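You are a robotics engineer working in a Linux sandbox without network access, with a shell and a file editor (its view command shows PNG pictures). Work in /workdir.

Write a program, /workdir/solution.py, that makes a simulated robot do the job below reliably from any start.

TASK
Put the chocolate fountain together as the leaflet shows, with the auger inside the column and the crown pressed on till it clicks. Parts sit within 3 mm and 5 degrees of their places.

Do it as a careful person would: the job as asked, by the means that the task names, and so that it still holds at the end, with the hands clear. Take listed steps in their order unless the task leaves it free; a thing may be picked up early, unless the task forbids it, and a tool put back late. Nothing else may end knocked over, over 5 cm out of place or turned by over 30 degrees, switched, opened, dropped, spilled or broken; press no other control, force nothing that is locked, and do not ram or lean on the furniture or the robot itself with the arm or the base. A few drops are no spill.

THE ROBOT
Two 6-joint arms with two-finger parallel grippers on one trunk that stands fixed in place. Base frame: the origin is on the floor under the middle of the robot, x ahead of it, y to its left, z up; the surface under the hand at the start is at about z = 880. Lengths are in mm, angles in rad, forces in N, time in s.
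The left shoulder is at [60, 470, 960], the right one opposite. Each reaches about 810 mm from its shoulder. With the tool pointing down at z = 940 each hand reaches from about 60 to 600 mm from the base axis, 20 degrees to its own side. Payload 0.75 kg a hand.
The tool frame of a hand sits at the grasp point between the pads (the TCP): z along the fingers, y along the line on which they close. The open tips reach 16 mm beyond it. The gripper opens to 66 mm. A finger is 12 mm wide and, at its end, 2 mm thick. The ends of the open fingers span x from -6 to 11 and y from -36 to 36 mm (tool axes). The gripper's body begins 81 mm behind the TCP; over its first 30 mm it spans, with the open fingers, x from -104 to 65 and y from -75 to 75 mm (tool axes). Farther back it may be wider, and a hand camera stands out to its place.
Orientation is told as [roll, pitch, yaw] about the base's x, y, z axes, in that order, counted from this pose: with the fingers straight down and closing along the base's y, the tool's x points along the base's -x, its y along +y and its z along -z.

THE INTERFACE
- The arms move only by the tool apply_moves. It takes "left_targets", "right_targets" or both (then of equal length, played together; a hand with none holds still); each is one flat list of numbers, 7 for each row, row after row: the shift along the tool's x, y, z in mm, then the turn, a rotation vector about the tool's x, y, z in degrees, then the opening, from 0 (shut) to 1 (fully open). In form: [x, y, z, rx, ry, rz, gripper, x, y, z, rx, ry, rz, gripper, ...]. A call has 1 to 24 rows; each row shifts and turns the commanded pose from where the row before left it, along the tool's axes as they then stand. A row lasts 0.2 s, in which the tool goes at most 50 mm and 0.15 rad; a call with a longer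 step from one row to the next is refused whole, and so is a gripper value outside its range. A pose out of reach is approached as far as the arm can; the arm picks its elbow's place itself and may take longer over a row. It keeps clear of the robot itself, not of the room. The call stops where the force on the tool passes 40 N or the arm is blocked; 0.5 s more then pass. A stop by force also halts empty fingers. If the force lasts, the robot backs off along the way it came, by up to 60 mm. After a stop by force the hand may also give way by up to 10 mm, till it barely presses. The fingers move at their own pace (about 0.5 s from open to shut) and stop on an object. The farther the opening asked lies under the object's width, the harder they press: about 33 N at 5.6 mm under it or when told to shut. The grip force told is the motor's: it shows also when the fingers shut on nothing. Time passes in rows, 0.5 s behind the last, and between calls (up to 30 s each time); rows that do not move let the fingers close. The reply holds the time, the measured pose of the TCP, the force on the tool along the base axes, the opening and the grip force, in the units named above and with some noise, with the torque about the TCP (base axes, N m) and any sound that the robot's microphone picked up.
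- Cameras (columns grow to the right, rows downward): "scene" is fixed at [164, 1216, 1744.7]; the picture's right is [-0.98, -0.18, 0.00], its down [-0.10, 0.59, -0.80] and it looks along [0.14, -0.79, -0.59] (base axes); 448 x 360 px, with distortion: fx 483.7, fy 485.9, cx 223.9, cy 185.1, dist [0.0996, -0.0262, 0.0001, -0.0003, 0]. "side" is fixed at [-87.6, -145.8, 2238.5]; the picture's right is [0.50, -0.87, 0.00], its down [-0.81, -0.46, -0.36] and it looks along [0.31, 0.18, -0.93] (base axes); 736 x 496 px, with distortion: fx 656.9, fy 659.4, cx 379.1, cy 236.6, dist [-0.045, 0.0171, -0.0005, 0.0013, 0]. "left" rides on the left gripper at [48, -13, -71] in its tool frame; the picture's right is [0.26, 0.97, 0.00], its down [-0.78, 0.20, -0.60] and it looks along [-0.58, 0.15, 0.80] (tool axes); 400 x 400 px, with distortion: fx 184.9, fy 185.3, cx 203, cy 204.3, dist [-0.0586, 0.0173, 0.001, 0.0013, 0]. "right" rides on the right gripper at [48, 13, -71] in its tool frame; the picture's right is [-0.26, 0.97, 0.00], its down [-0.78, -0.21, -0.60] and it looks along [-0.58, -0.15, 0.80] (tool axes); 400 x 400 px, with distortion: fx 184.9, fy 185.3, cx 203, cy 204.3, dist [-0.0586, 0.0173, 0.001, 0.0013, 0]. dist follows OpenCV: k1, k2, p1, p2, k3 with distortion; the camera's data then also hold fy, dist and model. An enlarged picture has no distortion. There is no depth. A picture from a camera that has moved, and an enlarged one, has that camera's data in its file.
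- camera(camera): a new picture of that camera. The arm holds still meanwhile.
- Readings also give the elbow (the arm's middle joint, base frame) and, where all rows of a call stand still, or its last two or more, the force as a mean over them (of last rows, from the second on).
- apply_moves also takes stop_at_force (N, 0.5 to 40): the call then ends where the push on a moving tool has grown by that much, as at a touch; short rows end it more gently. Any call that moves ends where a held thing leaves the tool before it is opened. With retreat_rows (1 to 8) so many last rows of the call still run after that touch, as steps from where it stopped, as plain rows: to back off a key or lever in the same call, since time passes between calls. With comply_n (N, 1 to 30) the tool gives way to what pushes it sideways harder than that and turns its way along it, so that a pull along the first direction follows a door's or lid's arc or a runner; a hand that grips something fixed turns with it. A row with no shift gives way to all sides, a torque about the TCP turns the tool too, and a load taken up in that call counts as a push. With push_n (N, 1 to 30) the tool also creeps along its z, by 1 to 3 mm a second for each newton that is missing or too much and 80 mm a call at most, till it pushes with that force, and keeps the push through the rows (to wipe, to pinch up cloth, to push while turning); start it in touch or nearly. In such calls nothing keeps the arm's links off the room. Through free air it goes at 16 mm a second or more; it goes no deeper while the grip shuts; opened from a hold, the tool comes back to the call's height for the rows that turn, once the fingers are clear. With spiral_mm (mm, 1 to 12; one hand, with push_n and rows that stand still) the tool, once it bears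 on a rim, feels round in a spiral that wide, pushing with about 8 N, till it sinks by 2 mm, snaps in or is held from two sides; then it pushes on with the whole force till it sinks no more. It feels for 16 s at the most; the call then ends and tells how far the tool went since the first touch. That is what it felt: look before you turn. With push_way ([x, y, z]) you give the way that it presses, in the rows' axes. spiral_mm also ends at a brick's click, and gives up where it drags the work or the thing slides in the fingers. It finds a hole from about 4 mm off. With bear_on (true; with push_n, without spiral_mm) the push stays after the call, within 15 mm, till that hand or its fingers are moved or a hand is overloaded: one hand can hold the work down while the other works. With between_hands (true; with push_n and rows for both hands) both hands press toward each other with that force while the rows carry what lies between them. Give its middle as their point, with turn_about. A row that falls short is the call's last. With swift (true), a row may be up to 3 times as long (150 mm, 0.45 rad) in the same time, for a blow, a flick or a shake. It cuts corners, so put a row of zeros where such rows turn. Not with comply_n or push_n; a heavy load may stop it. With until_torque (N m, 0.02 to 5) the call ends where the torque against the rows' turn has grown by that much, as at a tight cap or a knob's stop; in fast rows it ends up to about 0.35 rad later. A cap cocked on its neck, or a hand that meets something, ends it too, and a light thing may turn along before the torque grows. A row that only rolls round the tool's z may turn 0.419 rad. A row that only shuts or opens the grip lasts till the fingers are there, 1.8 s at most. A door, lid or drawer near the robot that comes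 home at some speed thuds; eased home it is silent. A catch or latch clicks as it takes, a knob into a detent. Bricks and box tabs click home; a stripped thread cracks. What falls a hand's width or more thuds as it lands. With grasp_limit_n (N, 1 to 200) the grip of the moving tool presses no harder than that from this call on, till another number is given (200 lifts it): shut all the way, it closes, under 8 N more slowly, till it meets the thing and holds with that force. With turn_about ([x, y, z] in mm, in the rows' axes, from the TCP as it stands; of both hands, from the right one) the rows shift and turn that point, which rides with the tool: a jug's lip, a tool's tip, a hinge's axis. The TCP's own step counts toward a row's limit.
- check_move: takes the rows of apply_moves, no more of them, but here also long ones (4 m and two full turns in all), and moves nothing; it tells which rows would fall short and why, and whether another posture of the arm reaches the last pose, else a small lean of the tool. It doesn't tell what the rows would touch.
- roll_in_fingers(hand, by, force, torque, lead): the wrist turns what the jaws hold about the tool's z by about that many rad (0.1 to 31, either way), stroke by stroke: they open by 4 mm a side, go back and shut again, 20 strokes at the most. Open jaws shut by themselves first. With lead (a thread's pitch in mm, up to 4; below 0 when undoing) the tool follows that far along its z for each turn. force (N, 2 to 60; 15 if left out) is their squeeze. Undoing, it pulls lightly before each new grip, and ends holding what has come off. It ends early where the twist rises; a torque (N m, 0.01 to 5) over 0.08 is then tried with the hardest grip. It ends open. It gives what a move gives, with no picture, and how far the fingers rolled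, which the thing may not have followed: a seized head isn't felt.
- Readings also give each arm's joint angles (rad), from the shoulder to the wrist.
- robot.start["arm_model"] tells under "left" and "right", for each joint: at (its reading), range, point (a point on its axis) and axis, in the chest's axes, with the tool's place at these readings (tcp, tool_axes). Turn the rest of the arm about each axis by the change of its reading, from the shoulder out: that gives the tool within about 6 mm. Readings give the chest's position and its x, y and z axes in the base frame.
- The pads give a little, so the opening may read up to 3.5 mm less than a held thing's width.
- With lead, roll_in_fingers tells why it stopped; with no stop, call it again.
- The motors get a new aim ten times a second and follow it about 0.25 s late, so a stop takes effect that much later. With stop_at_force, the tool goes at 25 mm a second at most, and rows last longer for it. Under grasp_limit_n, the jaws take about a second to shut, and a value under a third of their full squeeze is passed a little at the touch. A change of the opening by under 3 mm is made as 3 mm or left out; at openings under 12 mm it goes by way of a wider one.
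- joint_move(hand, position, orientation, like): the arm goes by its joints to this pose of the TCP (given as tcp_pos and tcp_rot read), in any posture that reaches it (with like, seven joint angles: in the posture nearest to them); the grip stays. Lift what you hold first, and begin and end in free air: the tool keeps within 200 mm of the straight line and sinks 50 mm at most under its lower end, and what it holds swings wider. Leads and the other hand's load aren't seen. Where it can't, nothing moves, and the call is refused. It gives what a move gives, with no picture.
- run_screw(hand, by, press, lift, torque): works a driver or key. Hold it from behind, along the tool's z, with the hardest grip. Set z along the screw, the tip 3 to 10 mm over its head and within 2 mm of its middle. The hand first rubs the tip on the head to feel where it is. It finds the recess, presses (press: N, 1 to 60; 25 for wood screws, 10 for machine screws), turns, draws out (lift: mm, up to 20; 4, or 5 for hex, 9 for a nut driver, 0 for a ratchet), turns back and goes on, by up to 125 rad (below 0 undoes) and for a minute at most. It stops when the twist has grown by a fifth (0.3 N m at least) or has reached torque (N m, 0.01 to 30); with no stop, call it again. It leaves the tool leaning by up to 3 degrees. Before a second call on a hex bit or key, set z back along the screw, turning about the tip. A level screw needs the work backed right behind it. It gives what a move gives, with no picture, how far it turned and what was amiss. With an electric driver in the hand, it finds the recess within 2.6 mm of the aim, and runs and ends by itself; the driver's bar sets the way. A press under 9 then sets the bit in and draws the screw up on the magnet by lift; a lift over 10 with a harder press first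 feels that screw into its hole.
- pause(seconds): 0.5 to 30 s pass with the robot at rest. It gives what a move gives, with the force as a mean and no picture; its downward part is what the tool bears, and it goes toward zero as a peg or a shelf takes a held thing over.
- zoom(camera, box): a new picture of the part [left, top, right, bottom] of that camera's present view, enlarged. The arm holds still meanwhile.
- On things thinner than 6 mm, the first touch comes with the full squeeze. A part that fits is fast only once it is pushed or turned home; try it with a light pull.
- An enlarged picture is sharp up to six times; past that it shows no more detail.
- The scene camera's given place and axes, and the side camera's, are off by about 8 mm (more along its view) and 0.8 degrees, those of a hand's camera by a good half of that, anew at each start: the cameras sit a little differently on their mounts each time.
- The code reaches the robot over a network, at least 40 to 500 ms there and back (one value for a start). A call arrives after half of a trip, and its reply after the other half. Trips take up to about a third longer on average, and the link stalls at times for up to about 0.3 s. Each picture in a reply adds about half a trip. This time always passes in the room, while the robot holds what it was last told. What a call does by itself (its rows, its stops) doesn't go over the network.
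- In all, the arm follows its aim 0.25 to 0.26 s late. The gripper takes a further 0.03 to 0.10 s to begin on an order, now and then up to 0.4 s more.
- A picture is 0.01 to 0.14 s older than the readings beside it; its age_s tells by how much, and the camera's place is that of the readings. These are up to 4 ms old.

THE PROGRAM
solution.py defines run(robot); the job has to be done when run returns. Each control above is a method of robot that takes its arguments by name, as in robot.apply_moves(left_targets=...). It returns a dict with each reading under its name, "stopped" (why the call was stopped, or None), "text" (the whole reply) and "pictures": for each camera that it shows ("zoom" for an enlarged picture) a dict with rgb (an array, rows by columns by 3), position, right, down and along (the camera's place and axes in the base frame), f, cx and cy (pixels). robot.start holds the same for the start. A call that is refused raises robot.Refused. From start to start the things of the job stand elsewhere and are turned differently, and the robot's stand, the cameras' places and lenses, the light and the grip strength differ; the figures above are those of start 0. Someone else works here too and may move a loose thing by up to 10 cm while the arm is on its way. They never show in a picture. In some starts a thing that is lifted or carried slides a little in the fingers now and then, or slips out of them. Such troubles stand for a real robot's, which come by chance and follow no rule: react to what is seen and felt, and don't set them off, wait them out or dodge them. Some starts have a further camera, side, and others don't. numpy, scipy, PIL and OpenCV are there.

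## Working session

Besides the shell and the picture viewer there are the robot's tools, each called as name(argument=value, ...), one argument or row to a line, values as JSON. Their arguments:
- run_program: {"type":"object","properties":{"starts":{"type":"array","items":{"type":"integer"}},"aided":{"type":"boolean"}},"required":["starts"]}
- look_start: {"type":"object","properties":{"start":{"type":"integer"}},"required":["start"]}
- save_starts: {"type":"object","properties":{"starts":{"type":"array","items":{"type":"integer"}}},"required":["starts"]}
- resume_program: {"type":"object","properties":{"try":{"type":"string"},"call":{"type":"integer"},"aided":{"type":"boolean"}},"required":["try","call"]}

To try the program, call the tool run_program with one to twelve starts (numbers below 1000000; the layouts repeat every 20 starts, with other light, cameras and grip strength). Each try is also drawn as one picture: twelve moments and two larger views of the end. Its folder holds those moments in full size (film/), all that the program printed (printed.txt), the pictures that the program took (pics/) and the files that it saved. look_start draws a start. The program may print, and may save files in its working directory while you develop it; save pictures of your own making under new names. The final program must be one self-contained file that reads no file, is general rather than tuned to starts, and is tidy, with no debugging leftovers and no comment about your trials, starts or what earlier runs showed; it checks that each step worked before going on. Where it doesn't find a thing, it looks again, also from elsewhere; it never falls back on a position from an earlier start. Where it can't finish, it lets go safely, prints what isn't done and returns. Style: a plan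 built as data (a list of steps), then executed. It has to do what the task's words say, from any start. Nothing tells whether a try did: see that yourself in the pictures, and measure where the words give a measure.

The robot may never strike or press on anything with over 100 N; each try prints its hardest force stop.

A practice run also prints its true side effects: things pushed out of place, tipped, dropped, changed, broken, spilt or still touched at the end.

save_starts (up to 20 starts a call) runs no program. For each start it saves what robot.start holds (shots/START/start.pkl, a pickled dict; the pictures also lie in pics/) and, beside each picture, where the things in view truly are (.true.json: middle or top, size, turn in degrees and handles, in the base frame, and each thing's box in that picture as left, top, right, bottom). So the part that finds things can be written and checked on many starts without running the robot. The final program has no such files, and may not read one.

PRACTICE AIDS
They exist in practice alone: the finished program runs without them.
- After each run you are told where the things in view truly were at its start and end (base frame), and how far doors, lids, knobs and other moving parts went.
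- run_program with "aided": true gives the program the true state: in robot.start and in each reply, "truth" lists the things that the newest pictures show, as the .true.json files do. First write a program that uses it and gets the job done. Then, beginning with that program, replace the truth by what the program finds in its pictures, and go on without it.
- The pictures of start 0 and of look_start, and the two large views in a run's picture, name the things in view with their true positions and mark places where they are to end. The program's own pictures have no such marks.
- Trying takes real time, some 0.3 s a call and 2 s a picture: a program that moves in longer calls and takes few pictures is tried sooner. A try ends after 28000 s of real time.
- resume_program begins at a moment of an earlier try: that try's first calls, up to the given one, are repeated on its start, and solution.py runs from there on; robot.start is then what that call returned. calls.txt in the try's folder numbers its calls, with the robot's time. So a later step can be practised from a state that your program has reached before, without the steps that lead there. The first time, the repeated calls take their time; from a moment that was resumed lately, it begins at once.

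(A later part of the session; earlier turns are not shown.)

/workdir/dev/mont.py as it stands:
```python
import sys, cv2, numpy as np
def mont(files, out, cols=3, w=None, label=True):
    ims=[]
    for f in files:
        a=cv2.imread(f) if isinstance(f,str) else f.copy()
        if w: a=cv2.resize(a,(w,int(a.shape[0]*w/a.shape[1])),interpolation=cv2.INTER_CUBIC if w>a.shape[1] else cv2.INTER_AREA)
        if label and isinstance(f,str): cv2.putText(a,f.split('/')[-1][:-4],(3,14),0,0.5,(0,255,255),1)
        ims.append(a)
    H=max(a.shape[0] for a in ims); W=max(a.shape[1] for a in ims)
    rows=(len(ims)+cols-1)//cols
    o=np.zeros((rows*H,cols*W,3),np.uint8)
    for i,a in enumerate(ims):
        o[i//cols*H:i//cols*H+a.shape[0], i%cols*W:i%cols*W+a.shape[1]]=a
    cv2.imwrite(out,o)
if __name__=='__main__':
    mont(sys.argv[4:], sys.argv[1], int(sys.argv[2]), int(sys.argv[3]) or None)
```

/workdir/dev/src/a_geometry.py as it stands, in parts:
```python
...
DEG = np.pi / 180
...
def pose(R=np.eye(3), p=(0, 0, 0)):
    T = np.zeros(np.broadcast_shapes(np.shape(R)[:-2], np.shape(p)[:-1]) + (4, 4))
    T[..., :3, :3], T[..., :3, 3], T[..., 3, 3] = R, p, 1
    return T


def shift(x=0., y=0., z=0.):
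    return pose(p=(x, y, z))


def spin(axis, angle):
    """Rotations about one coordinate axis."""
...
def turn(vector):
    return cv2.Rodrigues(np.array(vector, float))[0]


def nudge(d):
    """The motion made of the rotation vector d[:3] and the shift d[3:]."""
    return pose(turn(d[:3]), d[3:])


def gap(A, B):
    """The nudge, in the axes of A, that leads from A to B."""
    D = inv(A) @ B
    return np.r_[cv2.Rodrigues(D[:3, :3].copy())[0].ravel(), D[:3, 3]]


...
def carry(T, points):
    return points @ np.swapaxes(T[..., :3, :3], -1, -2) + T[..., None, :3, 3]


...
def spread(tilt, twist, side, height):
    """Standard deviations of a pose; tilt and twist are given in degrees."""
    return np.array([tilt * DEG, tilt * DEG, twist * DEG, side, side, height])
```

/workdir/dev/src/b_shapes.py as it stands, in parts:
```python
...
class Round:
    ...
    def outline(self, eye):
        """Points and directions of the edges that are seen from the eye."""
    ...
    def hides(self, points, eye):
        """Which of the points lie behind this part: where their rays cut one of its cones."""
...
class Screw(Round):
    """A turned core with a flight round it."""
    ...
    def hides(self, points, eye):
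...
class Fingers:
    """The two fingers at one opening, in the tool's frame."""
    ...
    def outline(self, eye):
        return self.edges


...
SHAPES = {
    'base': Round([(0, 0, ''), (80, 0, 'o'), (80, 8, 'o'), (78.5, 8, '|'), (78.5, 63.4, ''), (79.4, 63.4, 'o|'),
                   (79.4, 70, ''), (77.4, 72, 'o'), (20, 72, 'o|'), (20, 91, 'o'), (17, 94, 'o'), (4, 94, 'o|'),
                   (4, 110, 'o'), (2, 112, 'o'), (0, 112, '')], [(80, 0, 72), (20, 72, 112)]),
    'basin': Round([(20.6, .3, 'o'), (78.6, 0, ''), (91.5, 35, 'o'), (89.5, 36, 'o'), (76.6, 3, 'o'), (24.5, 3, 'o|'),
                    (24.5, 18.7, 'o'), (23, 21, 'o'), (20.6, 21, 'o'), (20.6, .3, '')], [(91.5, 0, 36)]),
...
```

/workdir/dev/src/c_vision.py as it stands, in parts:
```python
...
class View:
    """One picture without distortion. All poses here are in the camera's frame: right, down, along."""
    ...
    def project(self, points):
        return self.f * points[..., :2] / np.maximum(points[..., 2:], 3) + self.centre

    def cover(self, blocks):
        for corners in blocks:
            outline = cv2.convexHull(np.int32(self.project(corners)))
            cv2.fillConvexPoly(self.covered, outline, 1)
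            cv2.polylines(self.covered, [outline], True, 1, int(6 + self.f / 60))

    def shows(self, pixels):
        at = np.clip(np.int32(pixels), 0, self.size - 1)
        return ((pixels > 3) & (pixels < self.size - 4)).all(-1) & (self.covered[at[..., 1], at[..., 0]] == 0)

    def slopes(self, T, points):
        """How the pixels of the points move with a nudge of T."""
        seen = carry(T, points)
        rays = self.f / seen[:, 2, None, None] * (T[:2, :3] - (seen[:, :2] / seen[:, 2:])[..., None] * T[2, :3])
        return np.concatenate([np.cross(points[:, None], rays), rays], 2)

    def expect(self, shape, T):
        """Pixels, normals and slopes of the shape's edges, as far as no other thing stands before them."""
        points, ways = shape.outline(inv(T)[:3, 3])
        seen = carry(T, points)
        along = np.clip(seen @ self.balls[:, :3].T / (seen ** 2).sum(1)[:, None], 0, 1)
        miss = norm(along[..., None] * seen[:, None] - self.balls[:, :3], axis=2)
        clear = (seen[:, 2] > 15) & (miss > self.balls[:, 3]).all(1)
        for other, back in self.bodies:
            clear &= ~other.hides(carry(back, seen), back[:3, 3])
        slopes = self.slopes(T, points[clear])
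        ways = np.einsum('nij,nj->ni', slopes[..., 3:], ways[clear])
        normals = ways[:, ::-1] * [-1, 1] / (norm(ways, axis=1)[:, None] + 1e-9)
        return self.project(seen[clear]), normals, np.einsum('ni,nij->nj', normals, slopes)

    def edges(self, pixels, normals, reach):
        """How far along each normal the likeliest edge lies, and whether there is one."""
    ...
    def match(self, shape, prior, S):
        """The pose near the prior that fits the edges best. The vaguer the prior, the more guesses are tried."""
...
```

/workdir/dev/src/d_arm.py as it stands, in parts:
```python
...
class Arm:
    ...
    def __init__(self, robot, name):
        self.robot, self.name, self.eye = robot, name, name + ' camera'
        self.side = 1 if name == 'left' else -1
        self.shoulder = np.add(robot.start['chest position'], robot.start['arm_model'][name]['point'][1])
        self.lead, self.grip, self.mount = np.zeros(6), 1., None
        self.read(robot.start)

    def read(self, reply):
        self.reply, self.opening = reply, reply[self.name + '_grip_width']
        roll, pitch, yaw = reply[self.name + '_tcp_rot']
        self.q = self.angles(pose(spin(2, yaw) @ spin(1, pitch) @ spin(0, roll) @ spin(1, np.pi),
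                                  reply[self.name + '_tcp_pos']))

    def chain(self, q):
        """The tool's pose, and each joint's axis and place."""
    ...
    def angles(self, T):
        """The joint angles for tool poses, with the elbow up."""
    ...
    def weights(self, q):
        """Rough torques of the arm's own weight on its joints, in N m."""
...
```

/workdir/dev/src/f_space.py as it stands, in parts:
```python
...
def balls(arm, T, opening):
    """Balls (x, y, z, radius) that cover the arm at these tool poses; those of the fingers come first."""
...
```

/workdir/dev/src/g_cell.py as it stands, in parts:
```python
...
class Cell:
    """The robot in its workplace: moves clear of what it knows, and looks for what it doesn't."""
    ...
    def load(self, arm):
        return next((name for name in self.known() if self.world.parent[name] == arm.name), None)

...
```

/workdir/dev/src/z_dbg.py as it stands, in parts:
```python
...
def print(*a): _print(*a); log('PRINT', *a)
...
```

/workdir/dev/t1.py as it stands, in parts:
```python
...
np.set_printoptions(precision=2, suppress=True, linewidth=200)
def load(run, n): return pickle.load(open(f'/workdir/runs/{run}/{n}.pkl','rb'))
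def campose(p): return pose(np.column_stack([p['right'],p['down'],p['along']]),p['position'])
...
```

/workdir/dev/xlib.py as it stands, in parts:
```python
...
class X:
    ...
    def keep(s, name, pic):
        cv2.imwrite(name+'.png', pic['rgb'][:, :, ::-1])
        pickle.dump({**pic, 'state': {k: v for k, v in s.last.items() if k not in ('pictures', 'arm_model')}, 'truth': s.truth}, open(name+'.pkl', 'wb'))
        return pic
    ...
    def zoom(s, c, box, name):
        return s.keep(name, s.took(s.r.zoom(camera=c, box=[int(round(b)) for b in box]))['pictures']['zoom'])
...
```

run_program(
  starts=[3,8,12],
  aided=true,
)

```text
start 3: the program ran to its end; ended at 99 s after 74 calls; force stops 0; side effects: none; picture: runs/007_start3/film.png
truly, at the start (base frame, mm): fountain base middle [390.0, 50.0, 936.0], turned -90.0 degrees; fountain basin middle [342.0, 361.0, 903.0], turned -94.0 degrees; fountain auger middle [281.0, 225.0, 961.0], turned -94.0 degrees; fountain column middle [598.0, 110.0, 966.0], turned 35.0 degrees; large fountain tier middle [393.0, -144.0, 903.0], turned -91.0 degrees; medium fountain tier middle [293.0, -251.0, 902.0], turned -91.0 degrees; small fountain tier middle [414.0, -292.0, 901.0], turned -91.0 degrees; fountain crown middle [277.0, -120.0, 899.0], turned -91.0 degrees; blue tray middle [350.0, -207.0, 886.0], turned -91.0 degrees; blue tray middle [347.0, 321.0, 891.0], turned -94.0 degrees; leaflet middle [578.0, -215.0, 1013.0], turned -90.0 degrees
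truly, at the end (base frame, mm): fountain base middle [390.0, 50.0, 936.0], turned -90.0 degrees; fountain basin middle [342.0, 361.0, 903.0], turned -94.0 degrees; fountain auger middle [281.0, 225.0, 961.0], turned -94.0 degrees; fountain column middle [598.0, 110.0, 966.0], turned 35.0 degrees; large fountain tier middle [393.0, -144.0, 903.0], turned -91.0 degrees; medium fountain tier middle [293.0, -251.0, 902.0], turned -91.0 degrees; small fountain tier middle [414.0, -292.0, 901.0], turned -91.0 degrees; fountain crown middle [277.0, -120.0, 899.0], turned -91.0 degrees; blue tray middle [350.0, -207.0, 886.0], turned -91.0 degrees; blue tray middle [347.0, 321.0, 891.0], turned -94.0 degrees; leaflet middle [578.0, -215.0, 1013.0], turned -90.0 degrees; ramekin middle [370.0, 610.0, 903.0], turned -90.0 degrees; kitchen scale tare button middle [514.0, 385.0, 899.0], slid to -0.0 (shut 0.0, open 2.0); jar lid middle [550.0, -480.0, 972.0], turned -80.0 degrees; ramekin middle [500.0, 620.0, 903.0], turned -90.0 degrees; kitchen scale middle [600.0, 440.0, 889.0], turned -90.0 degrees
truly, parts that move: kitchen scale tare button slides from 0 (shut) to 2 (open) mm: -0 at the start, -0 to -0 on the way, -0 at the end
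cpu 6 calls 74 pics 46 clock 97

start 8: the program ran to its end; ended at 76 s after 89 calls; force stops 0; side effects: none; picture: runs/007_start8/film.png
truly, at the start (base frame, mm): fountain base middle [490.0, 150.0, 936.0], turned -90.0 degrees; fountain basin middle [437.0, 464.0, 903.0], turned -86.0 degrees; fountain auger middle [394.0, 321.0, 961.0], turned -86.0 degrees; fountain column middle [469.0, 319.0, 971.0], turned -101.0 degrees; large fountain tier middle [488.0, -28.0, 903.0], turned -92.0 degrees; medium fountain tier middle [387.0, -134.0, 902.0], turned -92.0 degrees; small fountain tier middle [507.0, -177.0, 901.0], turned -92.0 degrees; fountain crown middle [371.0, -4.0, 899.0], turned -92.0 degrees; blue tray middle [444.0, -91.0, 886.0], turned -92.0 degrees; blue tray middle [447.0, 424.0, 891.0], turned -86.0 degrees; leaflet middle [678.0, -115.0, 1013.0], turned -90.0 degrees
truly, at the end (base frame, mm): fountain base middle [490.0, 150.0, 936.0], turned -90.0 degrees; fountain basin middle [437.0, 464.0, 903.0], turned -86.0 degrees; fountain auger middle [394.0, 321.0, 961.0], turned -86.0 degrees; fountain column middle [469.0, 319.0, 971.0], turned -101.0 degrees; large fountain tier middle [488.0, -28.0, 903.0], turned -92.0 degrees; medium fountain tier middle [387.0, -134.0, 902.0], turned -92.0 degrees; small fountain tier middle [507.0, -177.0, 901.0], turned -92.0 degrees; fountain crown middle [371.0, -4.0, 899.0], turned -92.0 degrees; blue tray middle [444.0, -91.0, 886.0], turned -92.0 degrees; leaflet middle [678.0, -115.0, 1013.0], turned -90.0 degrees; blue tray middle [447.0, 424.0, 891.0], turned -86.0 degrees; jar lid middle [650.0, -380.0, 972.0], turned -80.0 degrees; popping corn jar middle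 [650.0, -380.0, 927.0], turned -80.0 degrees; kitchen scale tare button middle [614.0, 485.0, 899.0], slid to -0.0 (shut 0.0, open 2.0)
truly, parts that move: kitchen scale tare button slides from 0 (shut) to 2 (open) mm: -0 at the start, -0 to -0 on the way, -0 at the end
cpu 7 calls 89 pics 62 clock 75

start 12: the program ran to its end; ended at 81 s after 68 calls; force stops 0; side effects: none; picture: runs/007_start12/film.png
truly, at the start (base frame, mm): fountain base middle [390.0, 100.0, 936.0], turned -90.0 degrees; fountain basin middle [350.0, 409.0, 903.0], turned -89.0 degrees; fountain auger middle [300.0, 268.0, 961.0], turned -89.0 degrees; fountain column middle [432.0, 273.0, 971.0], turned -89.0 degrees; large fountain tier middle [375.0, -104.0, 903.0], turned -90.0 degrees; medium fountain tier middle [276.0, -212.0, 902.0], turned -90.0 degrees; small fountain tier middle [398.0, -252.0, 901.0], turned -90.0 degrees; fountain crown middle [258.0, -82.0, 899.0], turned -90.0 degrees; blue tray middle [332.0, -167.0, 886.0], turned -90.0 degrees; leaflet middle [578.0, -165.0, 1013.0], turned -90.0 degrees; blue tray middle [358.0, 369.0, 891.0], turned -89.0 degrees
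truly, at the end (base frame, mm): fountain base middle [390.0, 100.0, 936.0], turned -90.0 degrees; fountain basin middle [350.0, 409.0, 903.0], turned -89.0 degrees; fountain auger middle [300.0, 268.0, 961.0], turned -89.0 degrees; fountain column middle [432.0, 273.0, 971.0], turned -89.0 degrees; large fountain tier middle [375.0, -104.0, 903.0], turned -90.0 degrees; medium fountain tier middle [276.0, -212.0, 902.0], turned -90.0 degrees; small fountain tier middle [398.0, -252.0, 901.0], turned -90.0 degrees; fountain crown middle [258.0, -82.0, 899.0], turned -90.0 degrees; blue tray middle [332.0, -167.0, 886.0], turned -90.0 degrees; blue tray middle [358.0, 369.0, 891.0], turned -89.0 degrees; leaflet middle [578.0, -165.0, 1013.0], turned -90.0 degrees; kitchen scale tare button middle [514.0, 435.0, 899.0], slid to -0.0 (shut 0.0, open 2.0); ramekin middle [370.0, 660.0, 903.0], turned -90.0 degrees; jar lid middle [550.0, -430.0, 972.0], turned -80.0 degrees; popping corn jar middle [550.0, -430.0, 927.0], turned -80.0 degrees; kitchen scale middle [600.0, 490.0, 889.0], turned -90.0 degrees
truly, parts that move: kitchen scale tare button slides from 0 (shut) to 2 (open) mm: -0 at the start, -0 to -0 on the way, -0 at the end
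cpu 6 calls 68 pics 40 clock 80
```

```bash
cd /workdir/runs; cut -c1-170 007_start3/log.txt | head -70; for s in 8 12; do grep -v 'move\| NO ' 007_start$s/log.txt | tail -22 | cut -c1-170; done
```

```text
   4.4 c1     move l 1 to [ 330.  440. 1230.] off [-2.2  3.  -3.2] 1.2deg lead [-36   2  -7  38   1 -25] F [1.4, -1.5, 2.8] w 65.9
   7.4 c4     see#0 l left box 220 ok 0.93 n120 d [0.6 0.2] [-2.9  2.7  5.8] chi 4 
  11.0 c7     see#1 l left box 220 ok 0.96 n120 d [0.1 0.1] [0. 0. 0.] chi 0 
  14.6 c10    see#2 l left box 220 ok 0.96 n119 d [ 0. -0.] [ 0.1 -0.  -0.2] chi 1 
  19.5 c11    move r 1 to [ 330. -440. 1230.] off [-3.3 -2.9 -3.3] 1.3deg lead [ 33   3  -6 -35  -5  19] F [1.1, 0.9, 2.2] w 65.9
  22.5 c14    see#3 r right box 220 ok 0.96 n120 d [0.2 0.7] [ 1.9 -1.3  4.6] chi 3 
  26.1 c17    see#4 r right box 220 ok 0.97 n120 d [0.  0.2] [-0.  -0.   0.1] chi 0 
  29.7 c20    see#5 r right box 220 ok 0.95 n113 d [0.  0.1] [ 0.1  0.  -0.2] chi 1 
  34.4 c21    move l 1 to [ 377.  119. 1199.] off [-1.4 -1.  -8.7] 1.2deg lead [  0   7 -33 -10   7   5] F [-4.0, 4.3, -4.1] w 65.9
  34.4 c23    see#6 l base box 135 ok 0.74 n234 d [ 2.  -0.3] [ 4.   0.8 -5.2] chi 1 err [0.4 2.5 0.5] lean 0.0/0
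  37.6 c24    move l 1 to [ 341.  115. 1167.] off [-0.4 -1.2 -3.7] 0.6deg lead [ 0 -9 -2 -3  7  4] F [4.2, -3.7, 3.2] w 65.9
  37.6 c25    see#7 l base box 154 ok 0.73 n314 d [-0.1  0.4] [ 0.5 -0.7  0.3] chi 2 err [ 3.5  2.8 -0.5] lean 0.0/0
  40.5 c26    move l 1 to [ 270.  181. 1130.] off [-2.1  1.  -1.7] 0.6deg lead [-1  0 -3 -2  3  4] F [1.6, -1.7, 1.9] w 65.9
  40.5 c27    see#8 l base box 142 ok 0.75 n323 d [0.4 0.2] [ 1.8  0.1 -3. ] chi 4 err [ 6.4  0.3 -2.5] lean 0.0/0
  44.6 c28    move l 1 to [ 398.   50. 1099.] off [-0.1 -1.3 -1.9] 0.5deg lead [  8  -4   6  -6  -7 -10] F [-5.3, 7.8, -6.1] w 65.9
  44.6 c29    see#9 l base box 196 ok 0.73 n208 d [-0.1 -0. ] [ 0.4  0.8 -0.2] chi 1 err [ 5.7  0.5 -2.2] lean 0.0/0
  48.3 c30    move l 1 to [ 379.  189. 1134.] off [-0.1  0.9 -4. ] 0.7deg lead [ 0 -9 -4  8  6 -3] F [3.4, -2.4, 1.7] w 65.9
  48.3 c31    see#10 l base box 154 ok 0.71 n324 d [-0.1 -0.1] [-0.3 -1.9  1. ] chi 2 err [ 8.   0.6 -3. ] lean 0.0/0
  52.6 c32    move l 1 to [ 330.  440. 1230.] off [-3.7  4.9 -3. ] 1.2deg lead [-27  13 -37  26  15 -15] F [0.8, 1.1, -3.1] w 65.9
  57.7 c33    move r 1 to [ 355.  -16. 1163.] off [-0.3  0.9 -8.6] 1.1deg lead [  1   7 -32  16  12  -5] F [-4.6, -7.7, -5.6] w 65.9
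  57.7 c34    see#11 r base box 155 ok 0.77 n242 d [-0.5  3.3] [-23.5 -11.2  -3.1] chi 3 err [ 5.7 -1.3 -2.8] lean 0.0/0
  60.9 c35    move r 1 to [ 286.  -91. 1128.] off [-4.4  0.2 -2.9] 0.8deg lead [ 0 -5  0 -6 -3  4] F [3.2, 3.5, 1.3] w 65.9
  60.9 c36    see#12 r base box 141 ok 0.74 n325 d [-0.5 -0.4] [ 4.9 -1.2  1.1] chi 4 err [ 6.4 -0.8 -3. ] lean 0.0/0
  64.6 c37    move r 1 to [ 333.   17. 1114.] off [-3.8  1.6 -1.2] 0.3deg lead [ -1   8 -12   5   1   2] F [-3.5, -8.5, -4.1] w 65.9
  64.6 c38    see#13 r base box 174 ok 0.76 n282 d [-0.1 -0.1] [-0.1 -1.5  0.4] chi 3 err [ 6.4 -0.8 -2.9] lean 0.0/0
  68.2 c39    move r 1 to [ 393.  -90. 1133.] off [ 0.2 -0.8 -0. ] 0.8deg lead [  1   3  -4 -10 -11   4] F [-5.3, -3.6, -2.0] w 65.9
  68.2 c40    see#14 r base box 154 ok 0.72 n311 d [0.2 0.1] [-0.   1.   0.4] chi 1 err [ 6.8 -0.5 -2.9] lean 0.0/0
  73.2 c41    move r 1 to [ 330. -440. 1230.] off [-1.9 -4.9 -1.2] 1.1deg lead [ 40   6 -26 -43  13  26] F [-0.8, 0.5, -2.3] w 65.9
  75.6 c42    move l 1 to [ 268.  339. 1186.] off [-2.8 -0.4  0.2] 0.3deg lead [  8  12  10 -13  -5   7] F [1.0, 1.0, 2.9] w 65.9
  75.6 c44    see#15 l basin box 137 ok 0.62 n344 d [-0.1 -0.5] [-2.1  0.4  3.9] chi 4 err [ 6.4  0.4 -1.3] lean 0.1/0
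  75.6 c45    see#16 l auger box 94 ok 0.65 n277 d [-0.9  0.2] [ 0.3 -0.6  0.7] chi 10 err [ 8.   1.1 -3.2] lean 0.2/0
  75.6 c46    see#17 l column box 69 ok 0.59 n350 d [-0.1 -0.1] [ 11.7 -17.7  -0.7] chi 26 err [ 5.5  0.4 -0.4] lean 0.0/0
  75.6 c47    see#18 l large tier box 66 NO 0.22 n132 d [-0.  -0.1] [-2.7  6.5 -1.9] chi 3 err [301.8 252.8  -4.5] lean 0.0/0
  75.6 c48    see#19 l large tier box 77 NO 0.17 n181 d [-0.  0.] [5.6 6.1 3.3] chi 6 err [104.6 573.3  -4.5] lean 0.0/0
  75.6 c49    see#20 l large tier box 66 NO 0.31 n178 d [-0.   0.1] [-8.1 13.1 -9.7] chi 25 err [293.3 379.8  -4.5] lean 0.0/0
  75.6 c50    see#21 l medium tier box 73 NO 0.28 n108 d [-0.1  0. ] [ 0.4 -1.  -0.4] chi 0 err [ 36.6 406.   -4.5] lean 0.0/0
  75.6 c51    see#22 l medium tier box 66 NO 0.19 n157 d [ 0.1 -0. ] [-1.1  0.4  0.7] chi 0 err [193.8 629.3  -4.5] lean 0.0/0
  75.6 c52    see#23 l medium tier box 66 NO 0.24 n161 d [-0.1 -0.1] [-0.9 -0.1  0.8] chi 0 err [200.8 680.1  -4.5] lean 0.0/0
  75.6 c53    see#24 l small tier box 66 NO 0.22 n85 d [-0.  0.] [-0.1  0.1 -0.3] chi 0 err [-84.5 446.4  -4.5] lean 0.0/0
  75.6 c54    see#25 l small tier box 66 NO 0.25 n145 d [0.  0.1] [-0.2 -0.1 -0.3] chi 0 err [ 80.8 675.2  -4.5] lean 0.0/0
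  75.6 c55    see#26 l small tier box 66 NO 0.22 n155 d [0.2 0.1] [-1.3 -0.1  1.4] chi 1 err [ 78.6 753.8  -4.5] lean 0.0/0
  75.6 c56    see#27 l crown box 66 NO 0.26 n114 d [-0. -0.] [2.5 3.6 0.6] chi 1 err [429.3 218.6  -4.5] lean 0.0/0
  75.6 c57    see#28 l crown box 66 NO 0.22 n147 d [0. 0.] [ 6.7 -1.2 -0.2] chi 3 err [-15.3 296.4  -4.5] lean 0.0/0
  75.6 c58    see#29 l crown box 66 NO 0.04 n129 d [-0.  0.] [ 0.3 -0.8  0.2] chi 0 err [ 61.6 346.9  -4.5] lean 0.0/0
  75.6 c60    see#30 l large tier box 74 NO 0.40 n170 d [-0.  0.] [ 2.1 -2.1  0.7] chi 1 err [-114.9   33.2   -4.5] lean 0.0/0
  75.6 c61    see#31 l large tier box 66 ok 0.83 n160 d [-0.1 -0.1] [ 2.4 -0.3  3.4] chi 2 err [ 4.4  0.4 -1.6] lean 0.0/0
  75.6 c62    see#32 l medium tier box 66 NO 0.22 n154 d [-0. -0.] [-2.3 -1.1  4.7] chi 4 err [-10.5 138.3  -4.5] lean 0.0/0
  75.6 c63    see#33 l medium tier box 66 NO 0.34 n118 d [0.2 0.1] [ 2.6 -0.3 -1.2] chi 1 err [126.8 -44.5  -4.5] lean 0.0/0
  75.6 c64    see#34 l medium tier box 71 NO 0.28 n161 d [-0.  0.] [ 9.9 -0.3  3.9] chi 7 err [-25.9 179.3  -4.5] lean 0.0/0
  75.6 c65    see#35 l small tier box 66 ok 0.66 n118 d [-0.1 -0. ] [-1.7  3.3  2.3] chi 2 err [ 4.5 -1.7 -2.6] lean 0.0/0
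  75.6 c66    see#36 l crown box 66 ok 0.85 n151 d [ 0. -0.] [ 1.7 -2.7  1.7] chi 1 err [ 4.2 -1.  -3. ] lean 0.0/0
  75.6 c68    see#37 l medium tier box 66 NO 0.24 n102 d [ 0.1 -0. ] [ 1. -0. -1.] chi 0 err [225.7 859.   -4.5] lean 0.0/0
  75.6 c69    see#38 l medium tier box 66 NO 0.22 n158 d [-0. -0.] [-0.6 -0.2  0.4] chi 0 err [203.6 634.2  -4.5] lean 0.0/0
  75.6 c70    see#39 l medium tier box 66 NO 0.22 n102 d [-0.  0.] [ 0.5  0.3 -0.2] chi 0 err [403.9 351.   -4.5] lean 0.0/0
  94.4 c71    move l 1 to [ 330.  440. 1230.] off [0.2 2.3 4.1] 0.8deg lead [-10   7   2  15  -6  -7] F [-2.9, 0.9, -4.4] w 65.9
  97.4 c72    move r 1 to [ 279. -264. 1186.] off [-0.9 -0.  -0.2] 0.9deg lead [ -9  11 -13  25  -2 -12] F [-2.2, -2.6, -3.6] w 65.9
  97.4 c74    see#40 r medium tier box 94 ok 0.80 n142 d [ 0.2 -0.3] [-2.5  0.6  4.1] chi 4 err [ 8.  -2.  -0.7] lean 0.1/0
  97.4 c74  left offsets [-0.06 -0.25  0.74  0.08 -2.4  -3.    0.02  0.01 -0.06] sd [0.13 0.25 0.39 0.11 0.17 0.32 0.02 0.06 0.17]
  97.4 c74  right offsets [ 1.53  0.31  0.29 -3.88 -3.07  1.74 -0.    0.01 -0.01] sd [0.1  0.32 0.42 0.1  0.18 0.34 0.02 0.07 0.18]
  97.4 c74  base [396.61  50.16 877.53] lean 0.0 truth [390.0, 50.0, 936.0]
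  97.4 c74  basin [347.85 362.22 883.81] lean 0.1 truth [342.0, 361.0, 903.0]
  97.4 c74  auger [290.17 226.86 881.65] lean 0.3 truth [281.0, 225.0, 961.0]
  97.4 c74  column [603.1  110.28 878.85] lean 0.0 truth [598.0, 110.0, 966.0]
  97.4 c74  large tier [ 397.46 -143.46  882.91] lean 0.0 truth [393.0, -144.0, 903.0]
  97.4 c74  medium tier [ 300.97 -252.98  884.3 ] lean 0.1 truth [293.0, -251.0, 902.0]
  97.4 c74  small tier [ 418.26 -293.61  882.25] lean 0.0 truth [414.0, -292.0, 901.0]
  97.4 c74  crown [ 281.28 -120.97  882.  ] lean 0.0 truth [277.0, -120.0, 899.0]
  37.0 c29    see#9 l base box 184 ok 0.65 n219 d [ 0.  -0.1] [-0.5  0.9 -0.2] chi 1 err [ 4.4 -0.1 -3. ] lean 0.0/0
  39.9 c31    see#10 l base box 157 ok 0.67 n293 d [0.1 0. ] [-0.  -0.8  0.1] chi 1 err [ 4.9 -0.5 -3.3] lean 0.0/0
  48.5 c34    see#11 r base box 159 ok 0.62 n313 d [-3.3 -5.5] [10.2  0.6  1.9] chi 4 err [ 6.8  2.1 -3.3] lean 0.0/0
  51.3 c36    see#12 r base box 149 ok 0.64 n319 d [ 0.2 -0.1] [-1.3  1.4  0.8] chi 3 err [ 6.3  1.5 -3.1] lean 0.0/0
  53.8 c38    see#13 r base box 166 ok 0.65 n284 d [-0.  0.] [0.5 0.2 1.3] chi 1 err [ 6.6  1.8 -2.7] lean 0.0/0
  60.5 c42    see#14 l basin box 141 ok 0.60 n347 d [ 0.2 -0.6] [-2.6 -1.7  4.5] chi 7 err [ 3.4  1.3 -0.6] lean 0.2/0
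  60.5 c43    see#15 l auger box 98 ok 0.64 n269 d [-0.8  0.1] [-4.1  1.2  0.9] chi 9 err [  7.5 -10.9  -3. ] lean 0.2/0
  60.5 c44    see#16 l column box 112 ok 0.63 n338 d [-0.1 -0.1] [-1.7  0.6  4.1] chi 3 err [ 3.5  0.8 -0.5] lean 0.0/0
  74.8 c86    see#53 r large tier box 80 ok 0.81 n202 d [-0.  -0.3] [-0.1 -2.6  4.1] chi 3 err [ 3.7 -0.  -1. ] lean 0.1/0
  74.8 c87    see#54 r medium tier box 97 ok 0.76 n105 d [ 0.2 -0.3] [-4.5 -1.2  3.4] chi 4 err [ 2.   1.5 -1.3] lean 0.1/0
  74.8 c88    see#55 r small tier box 69 ok 0.75 n165 d [-0.  -0.2] [-1.8 -1.5  3.2] chi 2 err [ 1.9  0.1 -1.5] lean 0.1/0
  74.8 c89    see#56 r crown box 66 ok 0.82 n146 d [ 0.  -0.1] [-0.7  2.2  1.2] chi 1 err [ 5.1  2.7 -3.2] lean 0.0/0
  74.8 c89  left offsets [ 0.93 -0.34  0.66 -1.61 -1.64 -1.7   0.01  0.02  0.02] sd [0.14 0.3  0.42 0.1  0.19 0.31 0.02 0.07 0.17]
  74.8 c89  right offsets [-1.87  0.29  0.37  4.36  0.45  2.66 -0.08 -0.03 -0.07] sd [0.1  0.39 0.43 0.17 0.22 0.37 0.04 0.07 0.19]
  74.8 c89  base [495.75 151.55 877.85] lean 0.0 truth [490.0, 150.0, 936.0]
  74.8 c89  basin [439.73 464.29 884.72] lean 0.2 truth [437.0, 464.0, 903.0]
  74.8 c89  auger [401.67 310.15 881.97] lean 0.2 truth [394.0, 321.0, 961.0]
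  74.8 c89  column [472.7  320.07 884.58] lean 0.0 truth [469.0, 319.0, 971.0]
  74.8 c89  large tier [491.99 -28.13 882.63] lean 0.1 truth [488.0, -28.0, 903.0]
  74.8 c89  medium tier [ 388.98 -132.49  883.28] lean 0.1 truth [387.0, -134.0, 902.0]
  74.8 c89  small tier [ 508.86 -177.15  883.4 ] lean 0.1 truth [507.0, -177.0, 901.0]
  74.8 c89  crown [376.15  -1.27 881.82] lean 0.0 truth [371.0, -4.0, 899.0]
  42.6 c31    see#10 l base box 157 ok 0.68 n333 d [-0.2  0. ] [ 0.1 -1.2  0.8] chi 1 err [ 4.5  1.7 -0.7] lean 0.0/0
  51.1 c34    see#11 r base box 154 ok 0.71 n321 d [4.  3.1] [-17.1  15.4   9.1] chi 3 err [-1.7 -3.8 -1. ] lean 0.0/0
  53.7 c36    see#12 r base box 142 ok 0.69 n319 d [-0.  -0.1] [2.1 0.  0.9] chi 1 err [-1.8 -4.  -1.2] lean 0.0/0
  57.0 c38    see#13 r base box 180 ok 0.72 n275 d [-0.2 -0.3] [ 1.3 -1.5  0.9] chi 4 err [-1.  -3.2 -1.3] lean 0.0/0
  60.1 c40    see#14 r base box 157 ok 0.71 n310 d [0.3 0. ] [0.  1.2 1.3] chi 2 err [-0.6 -2.9 -1.2] lean 0.0/0
  67.2 c44    see#15 l basin box 145 ok 0.58 n375 d [ 0.1 -0.4] [ 5.6 -0.3  2.9] chi 5 err [ 3.7 -0.8 -0.5] lean 0.1/0
  67.2 c45    see#16 l auger box 105 ok 0.61 n284 d [-0.5  0.6] [-1.5 -1.5  1. ] chi 5 err [ 0.6  0.5 -1.5] lean 0.2/0
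  67.2 c46    see#17 l column box 101 ok 0.65 n347 d [-0.   0.1] [-2.3  1.6  1.9] chi 1 err [ 1.3 -3.  -1.1] lean 0.0/0
  67.2 c50    see#21 l medium tier box 66 ok 0.55 n21 d [-0.  0.] [-0.5 -0.1  0.3] chi 0 err [399.1 354.4  -2.7] lean 0.0/0
  67.2 c52    see#23 l small tier box 66 ok 0.53 n21 d [ 0. -0.] [-1.7 -0.7 -1.1] chi 0 err [162.1 470.1  -4. ] lean 0.0/0
  67.2 c57    see#27 l large tier box 66 ok 0.87 n150 d [-0.1 -0. ] [-0.2  0.5  3. ] chi 1 err [-6.1 -0.7 -0.4] lean 0.0/0
  80.3 c68    see#34 r crown box 66 ok 0.87 n145 d [ 0.2 -0.1] [ 2.2 -3.   2.2] chi 2 err [-2.5 -2.4 -1.1] lean 0.0/0
  80.3 c68  left offsets [-1.99 -0.17  0.31  3.37 -1.6   1.49  0.01 -0.01 -0.07] sd [0.13 0.27 0.41 0.1  0.19 0.32 0.02 0.07 0.16]
  80.3 c68  right offsets [ 0.84  0.27  0.18 -3.47  1.07 -2.12 -0.01  0.    0.02] sd [0.1  0.3  0.4  0.11 0.18 0.34 0.02 0.07 0.19]
  80.3 c68  base [389.06  97.23 879.01] lean 0.0 truth [390.0, 100.0, 936.0]
  80.3 c68  basin [353.93 408.05 884.45] lean 0.2 truth [350.0, 409.0, 903.0]
  80.3 c68  auger [300.64 268.83 883.32] lean 0.2 truth [300.0, 268.0, 961.0]
  80.3 c68  column [433.4  270.22 883.72] lean 0.0 truth [432.0, 273.0, 971.0]
  80.3 c68  large tier [ 368.87 -104.68  884.61] lean 0.0 truth [375.0, -104.0, 903.0]
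  80.3 c68  medium tier [675.12 142.63 882.1 ] lean 0.0 truth [276.0, -212.0, 902.0]
  80.3 c68  small tier [559.92 218.22 880.87] lean 0.0 truth [398.0, -252.0, 901.0]
  80.3 c68  crown [255.47 -84.38 883.92] lean 0.0 truth [258.0, -82.0, 899.0]
```

```bash
cd /workdir/dev; cat > t3.py <<'E'
import pickle,glob,types,time,sys
exec(''.join(open(n).read() for n in sorted(glob.glob('/workdir/dev/src/[a-h]_*.py'))))
from scipy.optimize import least_squares
np.set_printoptions(precision=1, suppress=True, linewidth=200)
for run in sys.argv[1:]:
    s=int(run.split('start')[1]); st=pickle.load(open(f'/workdir/shots/{s%20}/start.pkl','rb')); D=pickle.load(open(f'/workdir/runs/{run}/dbg.pkl','rb'))
    c=Cell(types.SimpleNamespace(start=st))
    for a in c.arms:
        T0=pose(spin(1,np.pi),a.chain(a.q)[0][:3,3]); T=np.eye(4); O=[]; sg=np.zeros(6); qp=a.q
        for h,rows,r in D['moves']:
            if h!=a.name: continue
            Ts=[]
            for row in rows: T=T@nudge(np.r_[row[3:6]*DEG,row[:3]]); Ts.append(T)
            if abs(rows[:,:6]).max()==0 or abs(rows[-1,:6]).max()>0: continue
            a.read(r); qs=a.angles(T0@np.array(Ts)); d=qs[-1]-qs
            sg=np.array([np.sign(d[np.nonzero(abs(d[:,j])>.02)[0][-1],j]) if (abs(d[:,j])>.02).any() else 0 for j in range(6)])
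            O.append((T,a.q,sg,a.weights(a.q)))
        def res(z,show=False):
            out=[]
            for T,q,sg,w in O:
                lag=1000*(a.angles(shift(*z[:3])@T0@T)-q); e=lag-(sg*z[3:9]-w*np.r_[0,z[9:11],0,z[11],0])
                if show: print('   ',lag,sg.astype(int),w[[1,2,4]],'res',e)
                out.append(e*(sg!=0))
            return np.concatenate(out+[.1*(z[3:9]-6)])
        r=least_squares(res,np.zeros(12),loss='soft_l1'); print(run,a.name,'p0',r.x[:3],'fric',r.x[3:9],'give',r.x[9:]); res(r.x,run==sys.argv[1])
E
python t3.py 007_start3 007_start8 007_start12
```

```text
007_start3 left p0 [1.4 2.6 8.2] fric [ 5.2  7.6 10.7  0.9  2.9  4.1] give [1.7 3.2 3.8]
    [ 10.  -10.3  -0.9  -0.6  -6.6   2.3] [ 1 -1  1 -1 -1  1] [1.6 3.7 0.5] res [ 4.8 -0.   0.5  0.3 -1.9 -1.8]
    [ -0.8  -1.3 -25.9   1.1   2.6   4.7] [-1  1 -1 -1  1  1] [6.  3.8 0.4] res [ 4.5  1.1 -3.   2.   1.1  0.6]
    [ -0.9 -20.8  -8.2   4.4   0.3   1.4] [-1 -1  1  0 -1  0] [5.3 4.  0.4] res [ 4.3 -4.2 -6.   4.4  4.7  1.4]
    [ -1.4 -11.1  -3.7   9.   -5.2  -2.5] [-1 -1  1  1 -1  1] [2.3 4.4 0.6] res [ 3.8  0.5 -0.3  8.1  0.1 -6.6]
    [  9.7  -5.  -21.9  -1.1   2.6  -7.3] [ 1  1 -1 -1  1 -1] [8.  3.6 0.2] res [ 4.5  1.   0.3 -0.1  0.2 -3.2]
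    [  8.3 -22.9  -0.1  -4.4  -4.    4.9] [ 1 -1  1 -1  1  1] [4.5 4.1 0.3] res [ 3.1 -7.6  2.4 -3.5 -5.9  0.8]
    [  5.1  -6.1 -23.    0.9   3.6  -0.7] [ 1 -1 -1  1  1 -1] [1.5 3.7 0.4] res [-0.1  4.1 -0.3 -0.   2.4  3.4]
    [-4.5 -1.7 -1.4  4.9 -4.1 -5.2] [-1  1  1  0  1 -1] [1.3 3.8 0.4] res [ 0.8 -7.2 -0.   4.9 -5.7 -1.1]
    [  6.3  -3.  -14.5   1.   -4.9  -0.6] [ 1  1 -1 -1 -1  0] [1.6 3.7 0.4] res [ 1.1 -7.9  8.   1.9 -0.3 -0.6]
007_start3 right p0 [ 1.2 -2.6  5.9] fric [2.4 8.2 7.1 4.  2.2 3.8] give [ 2.4  0.5 23.6]
    [-13.5 -11.6   8.    4.5 -17.9 -10. ] [-1 -1  1  1 -1 -1] [1.6 3.7 0.5] res [-11.1   0.3   2.8   0.5  -4.8  -6.2]
    [-0.5 -8.4 -9.8  4.2 -4.7 -6.2] [ 1  1 -1  1  1 -1] [7.2 3.9 0.4] res [-2.9  0.6 -0.8  0.2  2.5 -2.4]
    [ -2.6 -18.    3.1  -5.  -15.    0.2] [ 1 -1  1 -1 -1 -1] [4.  4.4 0.6] res [-5.  -0.4 -1.8 -1.   1.7  4. ]
    [ -1.2  -7.8 -10.9  -1.7  -5.7   2.8] [ 1  1 -1  1  1  1] [7.4 4.  0.3] res [-3.6  1.7 -1.9 -5.7 -0.2 -1. ]
    [ -7.1 -10.9  -5.1   3.9 -12.9  -8.7] [-1  1 -1  1  1 -1] [6.  4.1 0.3] res [-4.6 -4.8  4.  -0.1 -7.7 -4.9]
    [ -5.5 -12.3  -8.2  -5.1  -8.2  -2.2] [-1 -1 -1 -1  1 -1] [1.5 3.7 0.4] res [-3.1 -0.6  0.8 -1.1 -0.   1.6]
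    [  2.3  -4.   -9.   -1.4 -10.6  -3.4] [ 1  1 -1  1 -1 -1] [2.3 3.8 0.3] res [-0.1 -6.6 -0.  -5.4 -0.2  0.4]
007_start8 left p0 [1.2 1.  5.4] fric [4.5 7.1 5.5 1.4 3.1 4.6] give [ 2.4  2.4 13.9]
007_start8 right p0 [-1.6 -2.2  7.7] fric [ 6.5 11.7  7.5  1.9  1.2 -0. ] give [ 3.2  0.5 12.8]
007_start12 left p0 [1.1 2.1 6.6] fric [ 3.6  6.  10.5  1.2  3.6  4.2] give [ 1.6  2.8 14.3]
007_start12 right p0 [ 1.1 -1.9  6.7] fric [ 0.4 11.9  8.9  6.5 -0.1  5.9] give [ 2.6  1.1 20.1]
```

```bash
cd /workdir/dev; cat > lib.py <<'E'
import pickle,glob,types,time,sys,copy,json,os
exec(''.join(open(n).read() for n in sorted(glob.glob('/workdir/dev/src/[a-h]_*.py'))))
sys.path.insert(0,'/workdir/dev')
from mont import mont
np.set_printoptions(precision=2, suppress=True, linewidth=200)
def load(run, n): return pickle.load(open(f'/workdir/runs/{run}/{n}.pkl','rb'))
def campose(p): return pose(np.column_stack([p['right'],p['down'],p['along']]),p['position'])
def sees(run):
    S=load(run,'dbg')['sees']; files=sorted(glob.glob(f'/workdir/runs/{run}/pics/*zoom.png'),key=lambda f:int(os.path.basename(f).split('_')[0]))
    byn={n:f for n,f in zip(sorted({s['n'] for s in S}),files)}
    for i,s in enumerate(S): s['run']=run; s['i']=i; s['file']=files[s['pic']-1] if 'pic' in s else None
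    return S
def view_of(s):
    v=View(dict(rgb=cv2.imread(s['file'])[:,:,::-1],f=s['f'],cx=s['centre'][0],cy=s['centre'][1]))
    v.cover(s['fingers']); v.balls=s['balls']; v.bodies=[(SHAPES[n],b) for n,b in s['bodies']]
    return v
def shape_of(s): return SHAPES.get(s['name']) or Fingers(s['opening'])
def overlay(v,shape,T,k=1,label='',dots=True):
    im=np.clip(v.image[:,:,::-1],0,255).astype(np.uint8); im=cv2.resize(im,None,fx=k,fy=k,interpolation=cv2.INTER_CUBIC)
    px,n,_=v.expect(shape,T); s=v.shows(px); px,n=px[s],n[s]
    if len(px) and dots:
        o,f=v.edges(px,n,2)
        for p,g in zip(px,f&(abs(o)<.8)): cv2.circle(im,tuple(int(a) for a in ((p+.5)*k-.5)*16),12,(0,255,0) if g else (0,0,255),-1,cv2.LINE_AA,4)
    im=cv2.rotate(im,cv2.ROTATE_180); cv2.putText(im,label,(3,14),0,.5,(0,255,255),1)
    return im
def fit_shape(groups,build,par,free,reaches=(5,4,3,2,2,2),damp=1.):
    """groups: [([views], T, S)] ; Gauss-Newton over the shape's parameters with the poses marginalised"""
    par=dict(par); Ts=[g[1] for g in groups]
    def bare(p):
        s=build(p); s.hides=lambda pts,eye: np.zeros(len(pts),bool); return s
    for reach in reaches:
        shape=build(par); b0=bare(par); bs=[bare({**par,k:par[k]+1e-4}) for k in free]; A=np.eye(len(free))*damp; b=np.zeros(len(free)); keep=[]; sup=[]
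        for gi,(views,T0,S) in enumerate(groups):
            T=Ts[gi]; eye=inv(T)[:3,3]; P,W=b0.outline(eye); dP=[x.outline(eye)[0] for x in bs]
            dP=np.array([(d-P)/1e-4 if d.shape==P.shape else 0*P for d in dP]).reshape(len(free),len(P),3); Js=[];Rs=[];Fs=[]
            for v in views:
                vis=~shape.hides(P,eye); seen=carry(T,P); vis&=v.shows(v.project(seen))&(seen[:,2]>15)
                for o,back in v.bodies: vis&=~o.hides(carry(back,seen),back[:3,3])
                if len(v.balls):
                    al=np.clip(seen@v.balls[:,:3].T/(seen**2).sum(1)[:,None],0,1); vis&=(norm(al[...,None]*seen[:,None]-v.balls[:,:3],axis=2)>v.balls[:,3]).all(1)
                if vis.sum()<5: continue
                sl=v.slopes(T,P[vis]); w=np.einsum('nij,nj->ni',sl[...,3:],W[vis]); n=w[:,::-1]*[-1,1]/norm(w,axis=1)[:,None]; J=np.einsum('ni,nij->nj',n,sl)
                o,f=v.edges(v.project(seen[vis]),n,reach); Js.append(np.c_[J,np.einsum('nj,knj->nk',J[:,3:],dP[:,vis])]); Rs.append(o); Fs.append(f)
            if not Js: continue
            J,r,f=np.vstack(Js),np.concatenate(Rs),np.concatenate(Fs); w=f/(1+(r/(reach/3))**2)/2; H=(J.T*w)@J; g=(J.T*w)@r
            H[:6,:6]+=inv(S); g[:6]+=inv(S)@gap(T,T0); K=inv(H[:6,:6]); A+=H[6:,6:]-H[6:,:6]@K@H[:6,6:]; b+=g[6:]-H[6:,:6]@K@g[:6]; keep.append((gi,K,H,g)); sup.append(np.mean(f*np.exp(-(r/.8)**2)))
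        d=solve(A,b)
        for k,x in zip(free,d): par[k]+=x
        for gi,K,H,g in keep: Ts[gi]=Ts[gi]@nudge(K@(g[:6]-H[:6,6:]@d))
    print('support %.3f'%np.mean(sup),' '.join('%s=%.2f(%.2f)'%(k,par[k],s) for k,s in zip(free,np.sqrt(np.diag(inv(A))))))
    return par,Ts
E
cat > t4.py <<'E'
from lib import *
pics=[load('005_start0',n) for n in ('auger_0','auger_1','auger_2','auger_3')]; V=[View(p) for p in pics]
for v in V: v.cover([carry(inv(pose(inv(pose(np.eye(3)))[:3,:3])),np.zeros((0,3)))][:0])
par=dict(rs=8.7,zs=20,zc=27,rc=5,zt=146,rt=2,H=152,R=13,z0=28,pitch=16,turns=7,th=1.5)
build=lambda p: Screw([(0,0,''),(p['rs'],0,'o|'),(p['rs'],p['zs'],'o|'),(p['rc'],p['zc'],'|'),(p['rc'],p['zt'],'|'),(p['rt'],p['H'],'o'),(0,p['H'],'')],[(13,0,152)],p['R'],p['z0'],p['pitch'],p['turns'],p['th'])
C=campose(pics[0]); S=np.diag(spread(2,50,5,4)**2); res=[]
for tw in range(0,360,45):
    T=inv(C)@pose(turn([.03,-.02,0])@spin(2,tw*DEG),(309,333,882)); m=V[0].match(build(par),T,S); res.append((m.support,tw,m.pose)); print(tw,m.support,(C@m.pose)[:3,3],np.arctan2(*(C@m.pose)[1::-1,0])/DEG)
T=max(res,key=lambda r:r[0])[2]
par,Ts=fit_shape([(V,T,np.diag(spread(3,50,5,5)**2))],build,par,['rs','zs','zc','rc','zt','rt','R','pitch','th'],reaches=(8,8,6,6,5,4,3,3,2,2,2))
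print(np.arctan2(*(C@Ts[0])[1::-1,0])/DEG)
mont([overlay(v,build(par),Ts[0],1.25) for v in V],'m.png',4)
E
python t4.py
```

```text
0 0.5729207085527541 [312.41 332.14 884.41] -71.05352969416236
45 0.5661550951669881 [312.49 332.07 884.35] -66.49089684384779
90 0.5647747239381544 [312.43 332.1  884.31] -63.86486844787882
135 0.5737846142503347 [312.47 332.13 884.45] -75.93584043178693
180 0.569208248812904 [312.34 332.21 884.37] -75.00543376166779
225 0.5735298274168888 [312.27 332.23 884.42] -74.07517183937307
270 0.5761886321154339 [312.26 332.26 884.4 ] -73.03574967071464
315 0.5711195984790072 [312.31 332.15 884.41] -70.21511225318775
support 0.713 rs=9.02(0.05) zs=18.82(0.24) zc=27.00(1.00) rc=4.97(0.04) zt=146.14(0.30) rt=1.96(0.10) R=12.74(0.04) pitch=16.29(0.03) th=1.41(0.05)
-40.86324216501903
```

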